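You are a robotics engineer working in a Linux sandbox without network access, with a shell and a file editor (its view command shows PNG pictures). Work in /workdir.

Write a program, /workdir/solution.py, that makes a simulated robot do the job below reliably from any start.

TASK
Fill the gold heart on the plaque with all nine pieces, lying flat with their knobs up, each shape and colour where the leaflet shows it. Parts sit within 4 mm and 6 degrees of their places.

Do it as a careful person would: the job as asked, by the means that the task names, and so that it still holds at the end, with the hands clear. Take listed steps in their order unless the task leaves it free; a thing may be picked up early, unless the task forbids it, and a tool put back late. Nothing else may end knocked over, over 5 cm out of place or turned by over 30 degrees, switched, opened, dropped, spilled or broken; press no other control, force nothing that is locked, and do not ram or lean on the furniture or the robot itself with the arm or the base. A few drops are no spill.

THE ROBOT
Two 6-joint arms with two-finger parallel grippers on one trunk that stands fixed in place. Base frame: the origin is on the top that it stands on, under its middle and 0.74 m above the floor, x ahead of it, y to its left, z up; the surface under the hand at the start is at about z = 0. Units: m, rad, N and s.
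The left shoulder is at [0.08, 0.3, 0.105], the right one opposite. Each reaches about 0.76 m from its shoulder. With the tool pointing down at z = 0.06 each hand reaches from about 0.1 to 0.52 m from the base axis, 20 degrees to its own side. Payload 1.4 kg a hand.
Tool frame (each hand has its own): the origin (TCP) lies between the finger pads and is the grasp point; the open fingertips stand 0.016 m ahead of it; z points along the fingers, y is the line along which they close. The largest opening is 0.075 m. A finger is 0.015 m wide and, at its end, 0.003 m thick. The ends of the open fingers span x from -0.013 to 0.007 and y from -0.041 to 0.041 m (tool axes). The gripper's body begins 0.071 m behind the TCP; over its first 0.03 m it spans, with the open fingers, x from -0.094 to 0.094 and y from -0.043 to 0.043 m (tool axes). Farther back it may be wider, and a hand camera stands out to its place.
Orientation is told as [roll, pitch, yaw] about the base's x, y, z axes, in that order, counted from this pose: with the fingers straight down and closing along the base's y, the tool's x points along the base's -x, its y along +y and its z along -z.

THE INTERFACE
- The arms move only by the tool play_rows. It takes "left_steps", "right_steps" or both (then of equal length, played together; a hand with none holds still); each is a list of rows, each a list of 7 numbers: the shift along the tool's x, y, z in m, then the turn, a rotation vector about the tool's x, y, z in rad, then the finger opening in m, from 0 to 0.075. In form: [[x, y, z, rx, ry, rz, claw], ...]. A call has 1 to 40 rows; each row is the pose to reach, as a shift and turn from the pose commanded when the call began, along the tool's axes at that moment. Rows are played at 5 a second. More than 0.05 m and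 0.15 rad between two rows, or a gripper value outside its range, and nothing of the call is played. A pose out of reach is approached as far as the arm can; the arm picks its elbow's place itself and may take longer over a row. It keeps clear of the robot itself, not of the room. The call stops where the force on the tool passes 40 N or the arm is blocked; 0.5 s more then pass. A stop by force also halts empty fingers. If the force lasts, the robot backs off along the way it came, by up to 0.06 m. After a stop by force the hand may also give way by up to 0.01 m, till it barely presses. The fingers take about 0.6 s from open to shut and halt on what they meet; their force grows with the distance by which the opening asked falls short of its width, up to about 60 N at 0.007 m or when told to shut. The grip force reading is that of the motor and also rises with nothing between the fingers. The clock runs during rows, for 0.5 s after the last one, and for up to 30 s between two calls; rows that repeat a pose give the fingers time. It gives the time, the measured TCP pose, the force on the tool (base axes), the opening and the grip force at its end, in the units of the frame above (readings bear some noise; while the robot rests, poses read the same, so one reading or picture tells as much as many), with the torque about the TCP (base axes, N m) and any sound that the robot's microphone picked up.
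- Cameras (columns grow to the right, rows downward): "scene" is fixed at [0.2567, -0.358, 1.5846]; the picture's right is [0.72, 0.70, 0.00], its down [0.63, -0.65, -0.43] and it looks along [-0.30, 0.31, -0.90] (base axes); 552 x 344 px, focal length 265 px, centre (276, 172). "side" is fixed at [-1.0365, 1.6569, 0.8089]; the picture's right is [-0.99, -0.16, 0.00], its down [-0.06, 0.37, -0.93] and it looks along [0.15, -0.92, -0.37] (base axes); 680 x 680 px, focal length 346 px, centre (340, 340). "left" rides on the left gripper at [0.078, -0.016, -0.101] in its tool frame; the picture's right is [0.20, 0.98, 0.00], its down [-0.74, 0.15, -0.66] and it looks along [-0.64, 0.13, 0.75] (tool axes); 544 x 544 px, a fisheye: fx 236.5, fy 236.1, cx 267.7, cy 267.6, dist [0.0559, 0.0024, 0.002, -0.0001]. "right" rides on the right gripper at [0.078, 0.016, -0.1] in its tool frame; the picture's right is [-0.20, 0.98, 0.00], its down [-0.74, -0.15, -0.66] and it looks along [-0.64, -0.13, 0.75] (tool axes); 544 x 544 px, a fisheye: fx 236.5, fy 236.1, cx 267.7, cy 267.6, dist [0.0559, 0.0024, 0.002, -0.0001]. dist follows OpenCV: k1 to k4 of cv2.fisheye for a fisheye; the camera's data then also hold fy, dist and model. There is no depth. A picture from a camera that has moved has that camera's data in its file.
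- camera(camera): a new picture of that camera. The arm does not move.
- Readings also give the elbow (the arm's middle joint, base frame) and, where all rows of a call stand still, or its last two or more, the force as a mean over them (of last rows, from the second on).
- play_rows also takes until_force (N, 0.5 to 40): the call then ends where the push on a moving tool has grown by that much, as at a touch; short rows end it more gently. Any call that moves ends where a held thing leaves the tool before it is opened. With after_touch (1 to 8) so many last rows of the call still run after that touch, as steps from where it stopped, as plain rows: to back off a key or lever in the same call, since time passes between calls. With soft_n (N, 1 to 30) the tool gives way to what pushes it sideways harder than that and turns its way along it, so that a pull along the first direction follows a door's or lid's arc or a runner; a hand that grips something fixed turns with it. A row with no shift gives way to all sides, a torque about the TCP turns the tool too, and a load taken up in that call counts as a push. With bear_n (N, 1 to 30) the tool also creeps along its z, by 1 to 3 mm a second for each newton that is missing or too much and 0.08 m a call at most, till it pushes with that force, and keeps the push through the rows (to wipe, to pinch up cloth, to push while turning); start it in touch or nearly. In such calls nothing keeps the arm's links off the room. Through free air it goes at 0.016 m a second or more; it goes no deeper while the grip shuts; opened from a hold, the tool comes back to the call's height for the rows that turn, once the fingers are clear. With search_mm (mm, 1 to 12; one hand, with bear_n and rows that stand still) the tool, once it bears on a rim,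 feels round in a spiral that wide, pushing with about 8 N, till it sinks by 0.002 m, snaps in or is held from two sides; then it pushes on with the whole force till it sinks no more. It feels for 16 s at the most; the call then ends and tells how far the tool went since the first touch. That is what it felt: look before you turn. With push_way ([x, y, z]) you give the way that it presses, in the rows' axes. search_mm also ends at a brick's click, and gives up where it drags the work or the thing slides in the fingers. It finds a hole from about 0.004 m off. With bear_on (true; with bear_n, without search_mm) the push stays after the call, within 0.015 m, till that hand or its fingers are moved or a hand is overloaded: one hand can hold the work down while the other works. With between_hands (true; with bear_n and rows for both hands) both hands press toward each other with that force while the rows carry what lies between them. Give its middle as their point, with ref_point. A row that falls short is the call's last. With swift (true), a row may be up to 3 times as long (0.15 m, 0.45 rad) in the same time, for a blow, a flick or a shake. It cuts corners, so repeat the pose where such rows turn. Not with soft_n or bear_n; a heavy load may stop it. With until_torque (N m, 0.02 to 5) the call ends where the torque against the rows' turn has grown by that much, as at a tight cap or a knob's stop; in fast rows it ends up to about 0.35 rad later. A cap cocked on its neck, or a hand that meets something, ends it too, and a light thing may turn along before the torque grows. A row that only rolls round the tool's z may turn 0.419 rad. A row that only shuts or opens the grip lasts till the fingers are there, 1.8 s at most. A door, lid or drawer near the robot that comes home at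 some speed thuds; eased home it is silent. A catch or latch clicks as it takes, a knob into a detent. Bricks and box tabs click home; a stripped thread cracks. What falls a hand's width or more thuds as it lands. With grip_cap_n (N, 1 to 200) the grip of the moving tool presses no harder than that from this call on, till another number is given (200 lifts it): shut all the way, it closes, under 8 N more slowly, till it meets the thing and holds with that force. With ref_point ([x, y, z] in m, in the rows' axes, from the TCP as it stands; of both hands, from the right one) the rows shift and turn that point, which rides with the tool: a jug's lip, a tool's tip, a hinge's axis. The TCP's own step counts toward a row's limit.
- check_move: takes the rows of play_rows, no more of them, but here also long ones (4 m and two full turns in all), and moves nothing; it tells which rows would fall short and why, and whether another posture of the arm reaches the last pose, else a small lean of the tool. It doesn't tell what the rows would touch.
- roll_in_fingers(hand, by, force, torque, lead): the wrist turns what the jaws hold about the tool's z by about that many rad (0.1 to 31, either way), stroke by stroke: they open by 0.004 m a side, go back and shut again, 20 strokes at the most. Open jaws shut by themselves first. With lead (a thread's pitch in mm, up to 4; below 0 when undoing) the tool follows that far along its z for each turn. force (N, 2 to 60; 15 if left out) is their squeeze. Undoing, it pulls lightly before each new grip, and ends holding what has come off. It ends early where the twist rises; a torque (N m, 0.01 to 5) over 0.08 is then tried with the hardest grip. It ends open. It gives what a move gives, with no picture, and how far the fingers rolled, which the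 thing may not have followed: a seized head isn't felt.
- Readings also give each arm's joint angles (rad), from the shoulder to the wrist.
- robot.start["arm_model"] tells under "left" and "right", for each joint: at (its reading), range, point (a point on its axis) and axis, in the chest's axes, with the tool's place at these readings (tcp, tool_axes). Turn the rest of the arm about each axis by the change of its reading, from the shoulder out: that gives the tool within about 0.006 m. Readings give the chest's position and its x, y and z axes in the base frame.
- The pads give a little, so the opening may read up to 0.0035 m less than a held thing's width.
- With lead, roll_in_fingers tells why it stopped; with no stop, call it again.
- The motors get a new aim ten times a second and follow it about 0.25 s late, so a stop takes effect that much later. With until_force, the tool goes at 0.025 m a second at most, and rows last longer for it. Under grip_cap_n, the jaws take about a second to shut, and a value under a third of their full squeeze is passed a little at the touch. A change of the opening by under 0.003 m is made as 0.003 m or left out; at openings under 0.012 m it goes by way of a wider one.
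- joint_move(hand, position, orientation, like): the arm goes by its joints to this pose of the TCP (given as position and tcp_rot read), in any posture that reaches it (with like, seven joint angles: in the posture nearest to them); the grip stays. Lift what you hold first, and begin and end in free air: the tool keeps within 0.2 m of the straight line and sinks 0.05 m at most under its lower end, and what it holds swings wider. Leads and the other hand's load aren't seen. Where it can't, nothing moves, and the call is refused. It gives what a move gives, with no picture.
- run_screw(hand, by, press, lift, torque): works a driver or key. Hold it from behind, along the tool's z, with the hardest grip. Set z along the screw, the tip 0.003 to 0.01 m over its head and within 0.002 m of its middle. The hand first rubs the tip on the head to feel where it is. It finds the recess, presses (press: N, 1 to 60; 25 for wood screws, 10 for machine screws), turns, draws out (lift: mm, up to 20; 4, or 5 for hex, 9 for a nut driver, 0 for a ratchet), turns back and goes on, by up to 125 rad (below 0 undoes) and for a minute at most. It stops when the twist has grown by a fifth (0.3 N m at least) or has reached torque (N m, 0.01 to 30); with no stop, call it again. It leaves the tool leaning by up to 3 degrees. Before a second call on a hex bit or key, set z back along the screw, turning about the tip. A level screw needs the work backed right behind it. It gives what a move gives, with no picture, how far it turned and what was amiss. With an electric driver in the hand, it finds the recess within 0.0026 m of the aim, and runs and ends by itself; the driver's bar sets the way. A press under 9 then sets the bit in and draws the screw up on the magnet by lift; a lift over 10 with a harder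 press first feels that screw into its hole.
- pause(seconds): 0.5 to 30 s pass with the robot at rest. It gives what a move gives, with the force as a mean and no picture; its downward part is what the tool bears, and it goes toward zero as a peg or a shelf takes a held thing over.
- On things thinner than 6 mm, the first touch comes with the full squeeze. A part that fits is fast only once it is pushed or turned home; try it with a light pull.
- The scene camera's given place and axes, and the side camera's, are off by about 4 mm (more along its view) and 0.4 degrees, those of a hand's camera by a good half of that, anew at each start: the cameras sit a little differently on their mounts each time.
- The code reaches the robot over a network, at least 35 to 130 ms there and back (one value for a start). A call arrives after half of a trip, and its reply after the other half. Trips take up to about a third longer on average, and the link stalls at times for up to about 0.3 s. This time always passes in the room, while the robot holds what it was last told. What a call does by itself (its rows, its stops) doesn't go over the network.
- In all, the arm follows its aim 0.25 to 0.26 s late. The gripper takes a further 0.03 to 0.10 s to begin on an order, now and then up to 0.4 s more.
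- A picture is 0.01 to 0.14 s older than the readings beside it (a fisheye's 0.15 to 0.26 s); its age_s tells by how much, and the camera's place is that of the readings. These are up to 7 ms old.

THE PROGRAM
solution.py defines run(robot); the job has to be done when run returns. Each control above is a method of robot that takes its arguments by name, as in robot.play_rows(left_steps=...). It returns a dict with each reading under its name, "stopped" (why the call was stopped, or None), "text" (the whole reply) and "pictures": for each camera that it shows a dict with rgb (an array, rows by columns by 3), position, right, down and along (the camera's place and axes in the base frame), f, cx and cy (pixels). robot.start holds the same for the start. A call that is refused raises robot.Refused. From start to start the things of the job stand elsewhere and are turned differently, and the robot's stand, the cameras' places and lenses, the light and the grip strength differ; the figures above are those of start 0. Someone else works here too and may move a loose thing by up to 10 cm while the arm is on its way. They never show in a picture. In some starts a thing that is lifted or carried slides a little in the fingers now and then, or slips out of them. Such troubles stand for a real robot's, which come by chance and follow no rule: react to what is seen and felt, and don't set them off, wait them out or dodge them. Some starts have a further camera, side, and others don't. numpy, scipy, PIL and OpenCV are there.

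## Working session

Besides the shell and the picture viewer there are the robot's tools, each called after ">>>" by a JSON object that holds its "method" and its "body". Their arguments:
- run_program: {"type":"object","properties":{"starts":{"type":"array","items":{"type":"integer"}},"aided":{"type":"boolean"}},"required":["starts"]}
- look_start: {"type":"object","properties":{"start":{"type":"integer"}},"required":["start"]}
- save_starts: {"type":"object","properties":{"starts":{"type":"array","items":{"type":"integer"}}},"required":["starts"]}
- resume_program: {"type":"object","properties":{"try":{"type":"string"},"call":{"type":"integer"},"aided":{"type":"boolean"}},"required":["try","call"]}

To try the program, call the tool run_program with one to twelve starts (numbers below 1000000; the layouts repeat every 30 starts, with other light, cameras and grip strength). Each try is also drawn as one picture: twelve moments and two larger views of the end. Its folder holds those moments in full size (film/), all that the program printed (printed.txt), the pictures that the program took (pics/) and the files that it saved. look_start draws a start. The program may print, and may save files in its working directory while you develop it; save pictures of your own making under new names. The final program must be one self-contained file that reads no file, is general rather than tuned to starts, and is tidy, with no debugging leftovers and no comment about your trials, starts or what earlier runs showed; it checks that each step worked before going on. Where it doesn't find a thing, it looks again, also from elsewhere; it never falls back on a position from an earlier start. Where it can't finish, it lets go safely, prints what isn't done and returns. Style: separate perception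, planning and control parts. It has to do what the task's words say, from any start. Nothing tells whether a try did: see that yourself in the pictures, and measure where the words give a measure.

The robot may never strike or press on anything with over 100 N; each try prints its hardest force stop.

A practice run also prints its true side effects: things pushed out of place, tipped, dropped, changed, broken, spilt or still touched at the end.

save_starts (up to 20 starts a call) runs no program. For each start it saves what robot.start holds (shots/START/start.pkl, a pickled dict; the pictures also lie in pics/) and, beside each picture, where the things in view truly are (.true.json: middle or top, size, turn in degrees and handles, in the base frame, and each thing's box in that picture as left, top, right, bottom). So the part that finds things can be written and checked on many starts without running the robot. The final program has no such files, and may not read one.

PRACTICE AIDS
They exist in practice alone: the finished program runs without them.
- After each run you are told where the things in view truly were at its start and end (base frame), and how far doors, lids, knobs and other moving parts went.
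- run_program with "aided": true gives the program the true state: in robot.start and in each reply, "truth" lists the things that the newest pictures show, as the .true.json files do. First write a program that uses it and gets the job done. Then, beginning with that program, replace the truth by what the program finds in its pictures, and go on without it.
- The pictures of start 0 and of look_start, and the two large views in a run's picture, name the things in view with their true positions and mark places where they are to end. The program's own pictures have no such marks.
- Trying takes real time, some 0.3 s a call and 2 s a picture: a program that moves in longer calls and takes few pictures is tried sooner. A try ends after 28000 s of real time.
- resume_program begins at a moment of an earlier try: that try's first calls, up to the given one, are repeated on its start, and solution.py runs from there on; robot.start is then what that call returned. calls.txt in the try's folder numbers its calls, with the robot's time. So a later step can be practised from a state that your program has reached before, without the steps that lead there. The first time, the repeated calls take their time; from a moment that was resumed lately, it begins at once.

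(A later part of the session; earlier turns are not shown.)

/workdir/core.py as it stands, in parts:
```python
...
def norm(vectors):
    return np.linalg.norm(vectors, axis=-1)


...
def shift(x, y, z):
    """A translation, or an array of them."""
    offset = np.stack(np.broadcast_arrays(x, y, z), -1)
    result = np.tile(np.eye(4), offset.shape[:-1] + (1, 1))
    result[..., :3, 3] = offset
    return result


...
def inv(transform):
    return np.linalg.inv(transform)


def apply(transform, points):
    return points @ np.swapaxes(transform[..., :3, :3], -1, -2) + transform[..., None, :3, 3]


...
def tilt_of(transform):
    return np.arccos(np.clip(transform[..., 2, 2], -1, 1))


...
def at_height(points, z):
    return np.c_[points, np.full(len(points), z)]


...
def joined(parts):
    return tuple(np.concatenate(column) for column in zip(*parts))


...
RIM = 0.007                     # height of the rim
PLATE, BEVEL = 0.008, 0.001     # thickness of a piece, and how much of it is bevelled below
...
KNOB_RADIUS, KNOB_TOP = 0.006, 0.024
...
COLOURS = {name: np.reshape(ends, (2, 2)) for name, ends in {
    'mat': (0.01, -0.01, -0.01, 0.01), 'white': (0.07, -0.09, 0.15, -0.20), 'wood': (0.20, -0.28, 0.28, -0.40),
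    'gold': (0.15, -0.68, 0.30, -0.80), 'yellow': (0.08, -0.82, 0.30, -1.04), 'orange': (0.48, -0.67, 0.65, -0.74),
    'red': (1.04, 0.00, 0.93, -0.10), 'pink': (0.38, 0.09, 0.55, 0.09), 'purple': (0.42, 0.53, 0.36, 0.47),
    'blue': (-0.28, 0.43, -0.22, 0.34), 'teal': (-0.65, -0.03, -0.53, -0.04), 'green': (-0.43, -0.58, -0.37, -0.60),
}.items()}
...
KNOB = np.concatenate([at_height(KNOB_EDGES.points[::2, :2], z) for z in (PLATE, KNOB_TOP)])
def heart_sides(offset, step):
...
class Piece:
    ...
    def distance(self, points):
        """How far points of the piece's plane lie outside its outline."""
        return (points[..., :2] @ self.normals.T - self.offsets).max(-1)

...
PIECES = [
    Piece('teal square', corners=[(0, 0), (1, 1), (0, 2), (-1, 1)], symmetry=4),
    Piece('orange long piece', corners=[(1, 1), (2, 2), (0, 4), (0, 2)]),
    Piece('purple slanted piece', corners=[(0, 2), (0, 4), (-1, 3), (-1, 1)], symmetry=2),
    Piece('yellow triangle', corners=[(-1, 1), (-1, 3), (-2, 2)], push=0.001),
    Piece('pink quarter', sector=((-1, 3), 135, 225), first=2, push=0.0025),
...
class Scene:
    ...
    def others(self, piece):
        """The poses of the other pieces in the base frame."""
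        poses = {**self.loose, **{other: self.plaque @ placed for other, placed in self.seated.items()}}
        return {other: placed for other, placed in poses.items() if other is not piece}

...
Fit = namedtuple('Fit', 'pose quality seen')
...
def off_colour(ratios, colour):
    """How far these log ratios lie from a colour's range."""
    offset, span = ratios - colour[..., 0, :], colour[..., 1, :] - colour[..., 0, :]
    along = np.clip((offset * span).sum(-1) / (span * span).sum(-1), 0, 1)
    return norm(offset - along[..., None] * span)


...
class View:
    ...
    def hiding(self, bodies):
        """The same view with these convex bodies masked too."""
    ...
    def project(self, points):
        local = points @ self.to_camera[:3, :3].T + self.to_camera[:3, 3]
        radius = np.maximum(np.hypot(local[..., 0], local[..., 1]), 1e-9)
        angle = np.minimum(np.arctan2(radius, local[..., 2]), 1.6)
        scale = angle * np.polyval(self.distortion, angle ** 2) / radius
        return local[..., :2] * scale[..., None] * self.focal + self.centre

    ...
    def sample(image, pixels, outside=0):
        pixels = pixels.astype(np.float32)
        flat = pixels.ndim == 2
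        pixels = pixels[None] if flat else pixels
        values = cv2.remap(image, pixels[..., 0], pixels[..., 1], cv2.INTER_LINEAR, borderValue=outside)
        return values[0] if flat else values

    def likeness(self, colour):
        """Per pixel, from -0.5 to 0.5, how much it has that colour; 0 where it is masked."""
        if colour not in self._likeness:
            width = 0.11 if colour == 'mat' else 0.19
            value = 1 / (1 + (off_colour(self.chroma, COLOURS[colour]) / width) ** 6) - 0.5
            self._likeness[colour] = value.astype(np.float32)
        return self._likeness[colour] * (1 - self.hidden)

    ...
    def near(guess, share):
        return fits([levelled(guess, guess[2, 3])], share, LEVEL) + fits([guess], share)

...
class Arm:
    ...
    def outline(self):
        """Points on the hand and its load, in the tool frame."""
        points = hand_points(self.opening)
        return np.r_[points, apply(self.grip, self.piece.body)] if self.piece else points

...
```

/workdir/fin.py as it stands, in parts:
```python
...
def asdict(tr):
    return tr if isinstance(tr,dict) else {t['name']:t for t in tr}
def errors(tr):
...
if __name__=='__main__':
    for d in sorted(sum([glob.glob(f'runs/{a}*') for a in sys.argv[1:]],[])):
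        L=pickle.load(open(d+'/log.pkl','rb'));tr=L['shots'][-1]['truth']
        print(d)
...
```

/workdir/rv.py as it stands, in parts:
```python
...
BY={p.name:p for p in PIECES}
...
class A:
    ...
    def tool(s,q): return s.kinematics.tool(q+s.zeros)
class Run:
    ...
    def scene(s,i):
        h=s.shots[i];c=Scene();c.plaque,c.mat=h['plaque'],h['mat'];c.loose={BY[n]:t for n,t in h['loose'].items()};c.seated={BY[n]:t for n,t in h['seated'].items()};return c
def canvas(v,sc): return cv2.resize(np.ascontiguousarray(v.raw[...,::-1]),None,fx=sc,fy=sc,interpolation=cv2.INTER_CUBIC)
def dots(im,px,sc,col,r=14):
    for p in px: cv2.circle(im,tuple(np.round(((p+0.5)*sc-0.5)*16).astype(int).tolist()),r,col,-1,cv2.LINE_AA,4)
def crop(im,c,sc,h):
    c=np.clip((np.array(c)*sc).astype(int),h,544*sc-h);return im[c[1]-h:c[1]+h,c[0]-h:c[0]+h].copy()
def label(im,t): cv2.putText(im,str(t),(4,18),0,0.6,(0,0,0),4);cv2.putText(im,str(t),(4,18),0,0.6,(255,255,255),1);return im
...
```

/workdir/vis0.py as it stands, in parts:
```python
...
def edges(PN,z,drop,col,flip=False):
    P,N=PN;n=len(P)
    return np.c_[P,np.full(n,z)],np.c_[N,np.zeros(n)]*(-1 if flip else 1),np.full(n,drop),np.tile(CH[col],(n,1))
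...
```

View /workdir/runs/028_start306/film.png

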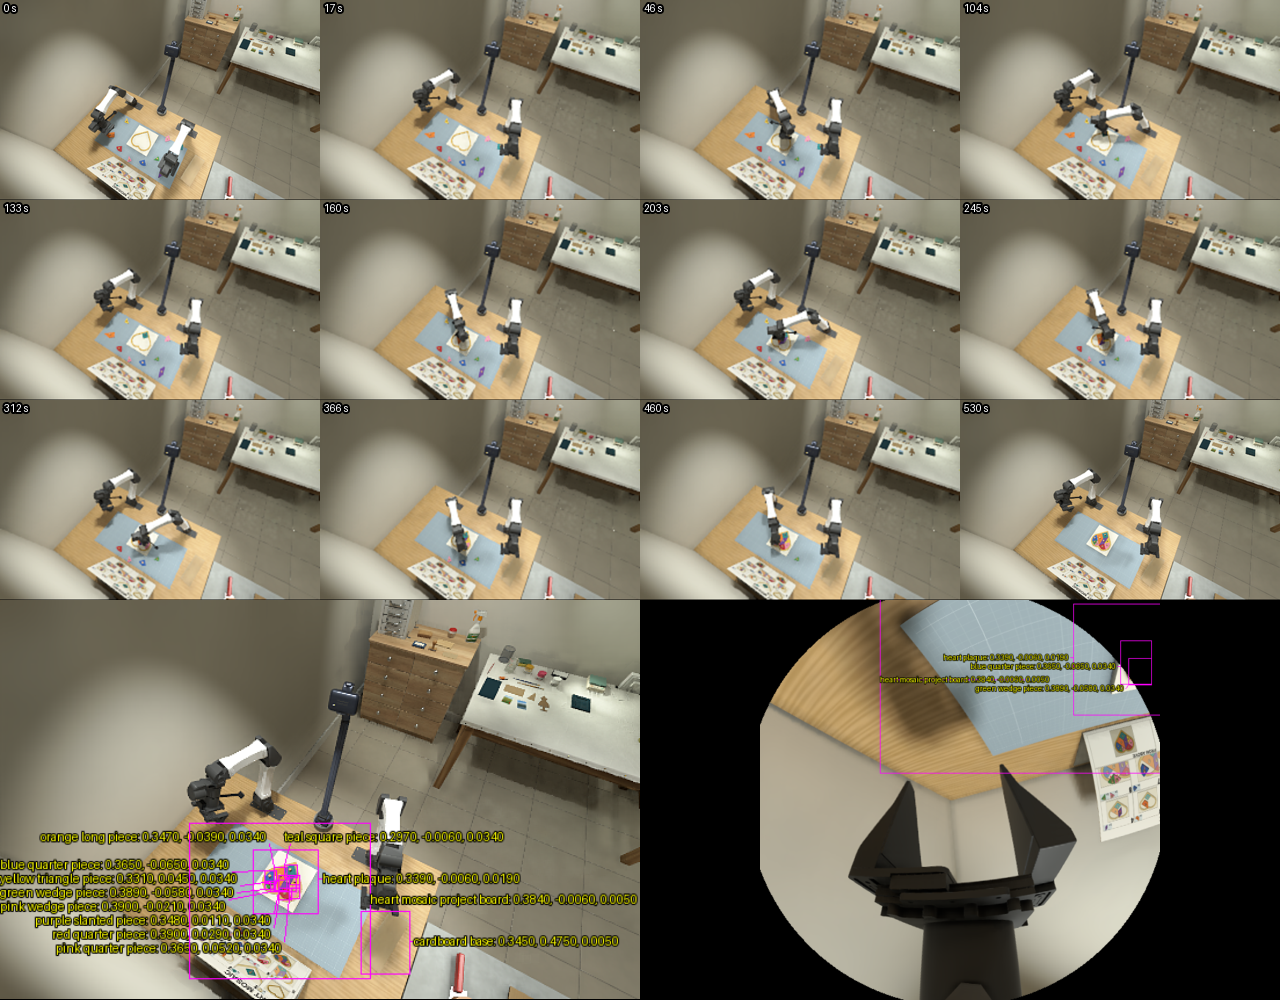

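```bash
cd /workdir && cat > meas.py <<'E'
import sys,fin,numpy as np
N=['heart plaque','teal square piece','orange long piece','purple slanted piece','yellow triangle piece','red quarter piece','pink quarter piece','blue quarter piece','green wedge piece','pink wedge piece']
for l in sys.stdin:
    if not l.strip(): continue
    k,*v=l.replace(';',' ').split();v=np.array(v,float).reshape(10,3)
    e=fin.errors({n:dict(centre=[x/1e3,y/1e3,0.034],yaw=a) for n,(x,y,a) in zip(N,v)})
    w=max(e,key=lambda n:np.linalg.norm(e[n][3]))
    print(k,'middle %.1f mm (%s)'%(np.linalg.norm(e[w][3]),w),'knob %.1f mm'%max(np.linalg.norm(x[0][:2]) for x in e.values()),'turn %.0f'%max(abs(x[1]) for x in e.values()))
E
python3 meas.py <<'E'
300 417 102 81; 459 95 81; 413 135 83; 406 85 -98; 417 50 82; 362 74 83; 383 48 83; 401 164 80; 374 159 81; 371 124 83
301 341 92 -90; 299 92 -180; 349 58 -90; 350 109 90; 332 142 -90; 390 125 -90; 366 149 -90; 367 34 -89; 392 40 -89; 392 77 -90
302 412 145 -90; 369 145 -90; 420 111 -90; 420 162 91; 403 195 -90; 461 179 -88; 437 202 -89; 437 87 -90; 462 93 -90; 462 130 -89
303 289 94 -90; 247 94 90; 297 61 -90; 298 111 -90; 281 144 -90; 338 128 -90; 314 151 -90; 314 36 -91; 339 41 -91; 339 79 -90
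304 289 44 -90; 247 44 -180; 297 11 -90; 297 61 90; 282 95 -90; 340 78 -90; 316 103 -90; 314 -14 -91; 339 -8 -90; 339 29 -90
305 287 58 -89; 245 58 1; 295 25 -89; 295 75 -89; 277 108 -89; 336 93 -89; 311 116 -88; 314 0 -90; 338 6 -90; 337 44 -89
306 339 -6 -90; 297 -6 0; 347 -39 -90; 348 11 90; 331 45 -90; 390 29 -90; 365 52 -90; 365 -65 -91; 389 -58 -90; 390 -21 -90
307 289 44 -90; 247 44 -180; 297 11 -90; 297 61 90; 281 94 -90; 338 78 -90; 314 102 -89; 315 -14 -91; 339 -8 -91; 339 29 -90
308 339 94 -90; 297 94 -180; 347 61 -90; 348 111 -89; 330 144 -90; 389 128 -88; 364 151 -89; 365 36 -90; 390 42 -90; 389 79 -89
309 339 -6 -90; 297 -6 -90; 347 -39 -90; 348 11 -89; 330 44 -89; 388 29 -89; 364 51 -89; 364 -64 -91; 390 -58 -90; 389 -21 -90
310 289 94 -90; 247 94 90; 297 61 -90; 298 111 90; 281 144 -90; 338 128 -90; 314 151 -90; 314 36 -91; 339 42 -90; 339 79 -90
311 289 44 -90; 247 44 90; 297 11 -90; 298 61 -89; 281 94 -90; 338 78 -90; 315 103 -90; 315 -14 -91; 340 -8 -91; 339 29 -90
E
```

```text
300 middle 3.3 mm (pink wedge) knob 3.3 mm turn 2
301 middle 2.1 mm (red quarter) knob 2.1 mm turn 1
302 middle 2.3 mm (pink wedge) knob 2.3 mm turn 2
303 middle 2.4 mm (green wedge) knob 2.4 mm turn 1
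304 middle 2.3 mm (pink wedge) knob 2.3 mm turn 1
305 middle 2.5 mm (pink wedge) knob 2.5 mm turn 1
306 middle 2.0 mm (pink wedge) knob 2.0 mm turn 1
307 middle 2.3 mm (pink wedge) knob 2.3 mm turn 1
308 middle 2.3 mm (pink wedge) knob 2.3 mm turn 2
309 middle 2.3 mm (pink wedge) knob 2.3 mm turn 1
310 middle 2.3 mm (pink wedge) knob 2.3 mm turn 1
311 middle 2.3 mm (pink wedge) knob 2.3 mm turn 1
```

```bash
cd /workdir && cat > q.py <<'E'
from fin import *
import collections
D=collections.defaultdict(list)
for d in sorted(sum([glob.glob(f'runs/{a}*') for a in ('021','022','023','024','025','026')],[])):
    L=pickle.load(open(d+'/log.pkl','rb'));tr=L['shots'][-1]['truth']
    for n,(e,y,tl,m) in errors(tr).items(): D[n].append([*m,y])
for p in PIECES:
    a=np.array(D[p.name]);t=[x for n,x in asdict(tr).items() if n.startswith(p.name.replace(' piece',''))]
    print(f'{p.name:22s}',len(a),'mean',a.mean(0),'sd',a.std(0),'max',norm(a[:,:2]).max().round(1),'model',np.ptp(p.outline,axis=0)*1e3,'true',t and t[0]['size'],'mid',(p.slot[:2,3]+(p.outline.max(0)+p.outline.min(0))/2)*1e3)
E
python3 q.py; grep -o '"[a-z_]*"' shots/0/pics/000_scene.true.json | sort | uniq -c; ls start0 start0/pics
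```

```text
teal square            53 mean [-0. -1. -0.] sd [0.3 0.2 0. ] max 1.9 model [67. 67.] true [0.067, 0.067, 0.024] mid [  0.  -41.1]
orange long piece      53 mean [-0.7 -1.4  0.2] sd [0.3 0.5 0.4] max 2.4 model [ 67.2 100.7] true [0.067, 0.101, 0.024] mid [33.9  9.7]
purple slanted piece   53 mean [-0.1 -1.2  0.3] sd [0.3 0.5 0.6] max 2.3 model [ 33.3 100.4] true [0.033, 0.1, 0.024] mid [-17.    9.9]
yellow triangle        53 mean [ 0.6 -1.3  0.2] sd [0.5 0.6 0.5] max 2.3 model [33.2 66.4] true [0.033, 0.066, 0.024] mid [-50.8  -7.1]
pink quarter           53 mean [ 0.3 -1.6  0.7] sd [0.7 0.5 0.7] max 3.0 model [47.3 67. ] true [0.047, 0.067, 0.024] mid [-58.   26.8]
red quarter            53 mean [-0.4 -1.3  0.1] sd [0.6 0.7 1. ] max 2.5 model [67.  47.3] true [0.067, 0.047, 0.024] mid [-33.9  50.9]
blue quarter           53 mean [ 0.1 -1.4 -0.8] sd [0.6 0.5 0.9] max 2.9 model [47.3 67. ] true [0.047, 0.067, 0.024] mid [58.  26.8]
pink wedge             53 mean [-2.  -0.9  0.2] sd [0.3 0.4 0.6] max 3.1 model [33.2 47. ] true [0.033, 0.047, 0.024] mid [17. 51.]
green wedge            53 mean [ 0.4 -0.5 -0.3] sd [1.4 0.9 0.8] max 2.8 model [33.2 47. ] true [0.033, 0.047, 0.024] mid [50.8 51. ]
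     11 "box"
     14 "centre"
     14 "foot_top_z"
     14 "name"
     14 "size"
      1 "things"
     14 "tilt"
      1 "time_s"
     14 "yaw"
start0:
pics

start0/pics:
000_left.json
000_left.png
000_right.json
000_right.png
000_scene.json
000_scene.png
000_side.json
000_side.png
```

```bash
cd /workdir && cat > tum.py <<'E'
from rv import *
import fin,time
def skin(piece, step=0.005):
    axis = np.arange(-0.07, 0.07, step)
    face = np.stack(np.meshgrid(axis, axis), -1).reshape(-1, 2)
    face = face[piece.distance(face) < -0.0005]
    areas = np.tile(piece.area / len(face) * Z, (len(face), 1))
    wall = piece.edges.points[::2] * (1, 1, 0.5), piece.edges.normals[::2] * PLATE * 0.004
    return joined([(at_height(face, PLATE), areas), (at_height(face, 0), -areas), wall])
KN = at_height(np.zeros((3, 2)), 0) + np.linspace(PLATE + 0.003, KNOB_TOP - 0.003, 3)[:, None] * Z
KN = np.concatenate([KN + 0.003 * np.array(d) for d in ((1, 0, 0), (0, 1, 0), (-1, 0, 0), (0, -1, 0))])
def only(view, colour):
    rivals = np.min([off_colour(view.chroma, COLOURS[o]) for o in COLOURS if o != colour], 0)
    own = off_colour(view.chroma, COLOURS[colour])
    return (np.clip((np.minimum(rivals, 0.3) - own) / 0.1, -1, 1) * (1 - view.hidden)).astype(np.float32)
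def cover(views, maps, piece, poses, S):
    points, areas = S
    score = total = 0
    for view, (own, wood) in zip(views, maps):
        eye = apply(inv(poses), view.camera[None, :3, 3])
        sight = eye - points
        weights = np.maximum((sight * areas).sum(-1), 0) / norm(sight)
        score = score + (weights * view.sample(own, view.project(apply(poses, points)))).sum(-1)
        total = total + weights.sum(-1)
        px = view.project(apply(poses, KN))
        over = piece.distance(KN + (eye - KN) * (PLATE - KN[:, 2:]) / (eye[..., 2:] - KN[:, 2:])) < 0
        front = eye[..., 2] > PLATE
        score = score + 2e-4 * (view.sample(wood, px) * (front | ~over) - view.sample(own, px) * (front & over)).mean(-1)
    return score, total
def find_tumbled(views, scene, piece, near, dbg=False):
    views = [v.hiding(apply(t, o.body) for o, t in scene.others(piece).items() if o.colour == piece.colour) for v in views]
    maps = [(only(v, piece.colour), only(v, 'wood')) for v in views]
    axis = np.arange(-0.05, 0.05, 0.002)
    grid = (np.stack(np.meshgrid(axis, axis, axis[10:45] + 0.03), -1) + (*near[:2], 0)).reshape(len(axis), -1, 3)
    votes = sum(v.sample(own, v.project(grid)) for v, (own, _) in zip(views, maps))
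    hull = grid[votes > max(0.8 * votes.max(), 1)]
    if not len(hull): return None
    S = skin(piece); rng = np.random.default_rng(0)
    poses = np.tile(np.eye(4), (3000, 1, 1))
    poses[:, :3, :3] = Rotation.random(3000, rng).as_matrix()
    poses = shift(*np.median(hull, 0)) @ poses @ shift(0, 0, -PLATE / 2)
    poses = poses[np.argsort(-cover(views, maps, piece, poses, S)[0])[:40]]
    for it, size in enumerate(np.geomspace(1, 0.12, 14)):
        n = len(poses); k = 1000 // n
        steps = size * rng.normal(size=(k * n, 6)) * (0.004, 0.004, 0.004, 0.15, 0.15, 0.15); steps[:n] = 0
        moves = shift(*steps[:, :3].T); moves[:, :3, :3] = Rotation.from_rotvec(steps[:, 3:]).as_matrix()
        trial = np.tile(poses, (k, 1, 1)) @ moves
        s, tot = cover(views, maps, piece, trial, S)
        s = s.reshape(k, n); best = s.argmax(0) * n + np.arange(n)
        best = best[np.argsort(-s.ravel()[best])][:max(int(n * 0.8), 4)]
        poses, sc, tt = trial[best], s.ravel()[best], tot[best]
    return Fit(poses[0], sc[0] / tt[0], sc[0] / piece.area / len(views))
def overlay(v, p, T, tag, sc=3, h=130):
    im = canvas(v, sc); dots(im, v.project(apply(T, p.body)), sc, (255, 255, 255), 14); dots(im, v.project(apply(T, KNOB)), sc, (255, 255, 0), 14)
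    return label(crop(im, v.project(apply(T, np.array([[0, 0, PLATE]])))[0], sc, h), tag)
def cases(prefixes, maxn=3):
    out = []
    for d in sorted(sum([glob.glob(f'runs/{a}*') for a in prefixes], [])):
        name = d.split('/')[1]; r = Run(name); groups = {}
        for i, h in enumerate(r.shots):
            if i < 12 or not h.get('truth') or h['opening'] < 0.05: continue
            for k, t in fin.asdict(h['truth']).items():
                p = BY.get(k) or BY.get(k[:-6])
                if p and t['tilt'] > 15 and t['centre'][2] < 0.06:
                    cam = r.arms[h['side']].tool(h['joints']) @ r.arms[h['side']].mount; P = np.array(t['centre']) - cam[:3, 3]
                    if norm(P) < 0.26 and P[2] < -0.75 * norm(P) and P @ cam[:3, 2] > 0.75 * norm(P):
                        groups.setdefault((p.name, tuple(np.round(np.array(t['centre']) / 0.004)), t['tilt'] // 6), []).append((i, P / norm(P), t))
        for (pn, _, _), g in groups.items():
            if len(g) < 2: continue
            pick = [g[0]]
            while len(pick) < min(maxn, len(g)): pick.append(min(g, key=lambda a: max(a[1] @ b[1] for b in pick)))
            spread = np.degrees(np.arccos(min(a[1] @ b[1] for a in pick for b in pick)))
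            if spread > 10: out.append((name, pn, [a[0] for a in pick], g[0][2], round(spread)))
    return out
if __name__ == '__main__':
    C = cases(['024', '025', '027']); pickle.dump(C, open('tumcases.pkl', 'wb')); print(len(C))
E
python3 tum.py; cat > t_tum.py <<'E'
from tum import *
import sys
C=pickle.load(open('tumcases.pkl','rb'));ims=[];t0=time.time();R={}
for n,(name,pn,idx,t,spread) in enumerate(C):
    r=R[name]=R.get(name) or Run(name);p=BY[pn];vs=[r.view(i) for i in idx];sc=r.scene(idx[0]);sc.loose.pop(p,None)
    f=find_tumbled(vs,sc,p,np.array(t['centre'])+(0.008,-0.008,0))
    if f:
        bb=np.r_[(p.outline.max(0)+p.outline.min(0))/2,0.012];e=apply(f.pose,bb[None])[0]-t['centre'];tl=np.degrees(tilt_of(f.pose))
        bad=abs(tl-t['tilt'])>12 or norm(e)>0.009
        print(n,name[-3:],pn[:8],len(idx),spread,'tilt',t['tilt'],round(tl),'err',(e*1e3).round(),'q %.2f %.2f'%f[1:],'BAD'*int(bad))
        if bad: ims+=[overlay(v,p,f.pose,f'{n} {t["tilt"]}/{tl:.0f}') for v in (vs+vs)[:3]]
    else: print(n,name,pn,None)
print((time.time()-t0)/len(C))
if ims: grid(ims[:36],6)
E
timeout 560 python3 t_tum.py
```

```text
66
0 150 pink wed 3 18 tilt 109 118 err [ 0.  5. -1.] q 1.08 0.95 
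1 152 pink wed 2 20 tilt 109 115 err [-8. -5.  3.] q 1.09 0.95 BAD
2 154 pink qua 2 26 tilt 131 137 err [-8. -2. -2.] q 0.99 0.88 
3 155 yellow t 2 23 tilt 122 110 err [ 5.  8. -5.] q 0.76 0.57 BAD
4 156 pink wed 2 22 tilt 109 116 err [15. -5.  0.] q 1.00 0.90 BAD
5 156 green we 3 31 tilt 109 108 err [18. -4. -3.] q 0.97 0.85 BAD
6 156 green we 3 52 tilt 109 109 err [17. -5. -1.] q 1.03 0.70 BAD
7 158 red quar 3 24 tilt 133 133 err [1. 9. 1.] q 1.02 0.54 
8 159 blue qua 2 22 tilt 133 140 err [ 5. 11. -5.] q 0.97 0.87 BAD
9 159 green we 3 24 tilt 109 115 err [ 7. 10. -7.] q 1.07 0.85 BAD
10 160 yellow t 2 23 tilt 21 21 err [ 11.   5. -13.] q 0.82 0.83 BAD
11 167 orange l 3 68 tilt 149 150 err [  5. -11.  -3.] q 0.75 0.62 BAD
12 167 purple s 3 33 tilt 40 38 err [  3. -14.   1.] q 0.86 0.57 BAD
13 167 yellow t 3 58 tilt 90 98 err [  5. -15.   1.] q 0.68 0.46 BAD
14 167 yellow t 3 38 tilt 125 148 err [  9. -17. -10.] q 0.73 0.71 BAD
15 167 pink qua 3 55 tilt 145 142 err [  6. -13.   2.] q 0.99 0.95 BAD
16 167 yellow t 2 26 tilt 125 172 err [ 13. -14. -28.] q 0.95 1.00 BAD
17 167 red quar 2 44 tilt 25 29 err [  7. -12.  -2.] q 0.92 0.80 BAD
18 167 orange l 3 66 tilt 146 152 err [  6. -12.  -6.] q 0.86 0.59 BAD
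19 167 orange l 3 57 tilt 146 152 err [ 8. -8. -6.] q 0.94 0.59 BAD
20 167 yellow t 3 21 tilt 180 161 err [  0. -13.   2.] q 0.74 0.65 BAD
21 167 yellow t 3 26 tilt 148 142 err [  3. -19.   2.] q 0.81 0.67 BAD
22 167 yellow t 3 59 tilt 122 121 err [ -0. -13.  -3.] q 1.01 0.55 BAD
23 167 orange l 3 62 tilt 146 149 err [  7. -13.  -4.] q 0.97 0.61 BAD
24 167 pink wed 3 24 tilt 136 97 err [ 10. -26.  -8.] q 0.92 0.68 BAD
25 167 teal squ 2 51 tilt 20 23 err [ 3. -9.  3.] q 0.92 0.86 BAD
26 167 orange l 3 53 tilt 146 150 err [  9. -12.  -6.] q 0.95 0.55 BAD
27 168 green we 3 39 tilt 110 109 err [-3. -4.  5.] q 0.95 0.72 
28 168 green we 3 38 tilt 109 107 err [-3. -3.  4.] q 0.96 0.72 
29 169 green we 3 51 tilt 125 127 err [ 3. -1. -1.] q 1.33 0.64 
30 170 purple s 3 24 tilt 125 127 err [ 0. -1. -4.] q 1.04 0.59 
31 170 purple s 2 12 tilt 125 125 err [ 1. -0. -3.] q 1.02 0.70 
32 170 purple s 3 46 tilt 90 89 err [ 1.  1. -1.] q 0.89 0.52 
33 170 purple s 3 50 tilt 90 88 err [3. 3. 2.] q 0.96 0.45 
34 170 yellow t 3 56 tilt 90 91 err [ 2. -0.  1.] q 0.77 0.49 
35 170 yellow t 3 55 tilt 107 109 err [3. 1. 1.] q 0.55 0.29 
36 170 yellow t 3 45 tilt 107 112 err [ 3. -0. -4.] q 1.32 0.52 
37 170 yellow t 3 19 tilt 90 118 err [ 11.  -6. -20.] q 1.27 0.44 BAD
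38 170 red quar 2 37 tilt 25 29 err [1. 1. 1.] q 0.97 0.93 
39 170 teal squ 3 59 tilt 16 18 err [ 1. -1. -1.] q 0.89 0.85 
40 170 yellow t 3 67 tilt 90 85 err [ 4. -0. -1.] q 0.07 0.03 
41 170 yellow t 3 36 tilt 90 107 err [ 6. -0. -7.] q 1.12 0.40 BAD
42 170 yellow t 3 34 tilt 90 106 err [ 5.  0. -8.] q 1.05 0.39 BAD
43 170 blue qua 3 38 tilt 91 92 err [ 2. -2. -3.] q 0.97 0.43 
44 170 blue qua 3 63 tilt 90 92 err [-0. -1.  3.] q 0.79 0.45 
45 170 blue qua 3 67 tilt 92 91 err [2. 0. 3.] q 0.77 0.38 
46 170 yellow t 3 51 tilt 107 105 err [ 4.  1. -5.] q 0.81 0.32 
47 170 blue qua 2 24 tilt 99 102 err [-1.  1.  5.] q 0.86 0.36 
48 170 blue qua 3 55 tilt 134 136 err [ 0. -2. -2.] q 0.94 0.72 
49 170 yellow t 3 60 tilt 90 92 err [-4. -9. -5.] q 0.40 0.17 BAD
50 170 blue qua 2 22 tilt 133 132 err [-1. -2.  4.] q 0.89 0.66 
51 170 blue qua 3 45 tilt 132 135 err [ 2. -4. -4.] q 0.99 0.58 
52 170 blue qua 3 44 tilt 131 134 err [ 0. -3. -4.] q 0.97 0.71 
53 170 blue qua 3 56 tilt 131 133 err [0. 1. 3.] q 0.99 0.59 
54 170 green we 3 21 tilt 109 110 err [ 8. -3. -8.] q 0.96 0.92 BAD
55 170 blue qua 3 56 tilt 131 132 err [-1.  0.  3.] q 0.95 0.55 
56 170 yellow t 3 52 tilt 90 98 err [-3. -7. -8.] q 0.45 0.18 BAD
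57 171 purple s 3 25 tilt 122 124 err [-9. -3. -0.] q 0.99 0.65 BAD
58 172 yellow t 3 58 tilt 92 98 err [ 6. -2. -5.] q 0.86 0.42 
59 172 pink qua 3 73 tilt 133 135 err [ 6. -6. -0.] q 0.99 0.69 
60 172 yellow t 2 14 tilt 121 120 err [  2.  -2. -16.] q 1.03 0.77 BAD
61 172 blue qua 3 19 tilt 26 25 err [ 5. -7. -3.] q 0.82 0.78 
62 172 yellow t 3 20 tilt 122 112 err [12. -4. -8.] q 0.66 0.62 BAD
63 172 green we 3 30 tilt 109 112 err [ 4. -4.  1.] q 1.06 0.61 
64 172 pink qua 3 63 tilt 132 140 err [ 7. -3. -3.] q 0.91 0.79 
65 172 yellow t 3 35 tilt 23 30 err [ 5. -4.  1.] q 0.59 0.56 
4.735482941974293
```

```bash
cd /workdir && python3 - <<'E'
s=open('tum.py').read()
s=s.replace('''    maps = [(only(v, piece.colour), only(v, 'wood')) for v in views]
''','''    if piece.colour == 'yellow':
        box = np.array(list(product((-0.006, 0.006), (-0.006, 0.006), (0, RIM))))
        rim = at_height(joined(heart_sides(0.006, 0.005))[0], 0)
        views = [v.hiding(apply(scene.plaque, rim[:, None] + box)) for v in views]
    maps = [(2 * v.likeness(piece.colour), only(v, 'wood') if MODE == 'a' else 2 * v.likeness('wood') if MODE == 'b' else v.likeness('wood')) for v in views]
''').replace("def skin(","import os;MODE=os.environ.get('MODE','a')\ndef skin(")
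open('tum.py','w').write(s)
s=open('t_tum.py').read()
s=s.replace("    f=find_tumbled(vs,sc,p,np.array(t['centre'])+","    if spread<30: continue\n    pq=fin.asdict(r.shots[idx[0]]['truth']).get('heart plaque');off=np.r_[sc.plaque[:2,3]-pq['centre'][:2],0] if pq else 0;t=dict(t,centre=t['centre']+off*np.ones(3))\n    f=find_tumbled(vs,sc,p,np.array(t['centre'])+")
s=s.replace("        print(n,name[-3:]","        Q.append(f[1:])\n        if bad or f.quality<0.7: print(n,name[-3:]").replace("R={}","R={};Q=[]").replace("print((time.time()-t0)/len(C))","print(len(Q),(time.time()-t0)/len(Q),np.percentile(Q,[5,50],axis=0).round(2).tolist())").replace("grid(ims[:36],6)","grid(ims[:24],6,'v/'+MODE+'.png')")
open('t_tum.py','w').write(s)
E
(MODE=a OMP_NUM_THREADS=1 timeout 560 python3 t_tum.py > qa.txt &  MODE=b OMP_NUM_THREADS=1 timeout 560 python3 t_tum.py > qb.txt; wait); cat qa.txt qb.txt
```

```text
13 167 yellow t 3 58 tilt 90 97 err [ 1. -2.  2.] q 0.60 0.41 
14 167 yellow t 3 38 tilt 125 116 err [  8.   3. -15.] q 0.65 0.60 BAD
19 167 orange l 3 57 tilt 146 152 err [ 0.  5. -8.] q 0.94 0.59 BAD
40 170 yellow t 3 67 tilt 90 99 err [-4. -3. -3.] q 0.26 0.14 
45 170 blue qua 3 67 tilt 92 91 err [1. 0. 5.] q 0.70 0.35 
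49 170 yellow t 3 60 tilt 90 92 err [ 3. -2. -7.] q 0.53 0.25 
56 170 yellow t 3 52 tilt 90 92 err [ 4.  0. -7.] q 0.53 0.30 
58 172 yellow t 3 58 tilt 92 99 err [-0.  7. -6.] q 0.71 0.36 BAD
43 4.042858290117841 [[0.54, 0.3], [0.91, 0.58]]
13 167 yellow t 3 58 tilt 90 96 err [ 1. -3.  2.] q 0.59 0.41 
14 167 yellow t 3 38 tilt 125 111 err [  9.   5. -17.] q 0.71 0.62 BAD
19 167 orange l 3 57 tilt 146 153 err [ 1.  5. -8.] q 0.93 0.59 BAD
40 170 yellow t 3 67 tilt 90 99 err [-3. -2. -2.] q 0.27 0.14 
49 170 yellow t 3 60 tilt 90 91 err [ 3. -1. -5.] q 0.54 0.26 
56 170 yellow t 3 52 tilt 90 109 err [ 3. -2. -6.] q 0.61 0.27 BAD
58 172 yellow t 3 58 tilt 92 101 err [-1.  0. -0.] q 0.66 0.38 
43 3.211976228758346 [[0.59, 0.28], [0.91, 0.58]]
```

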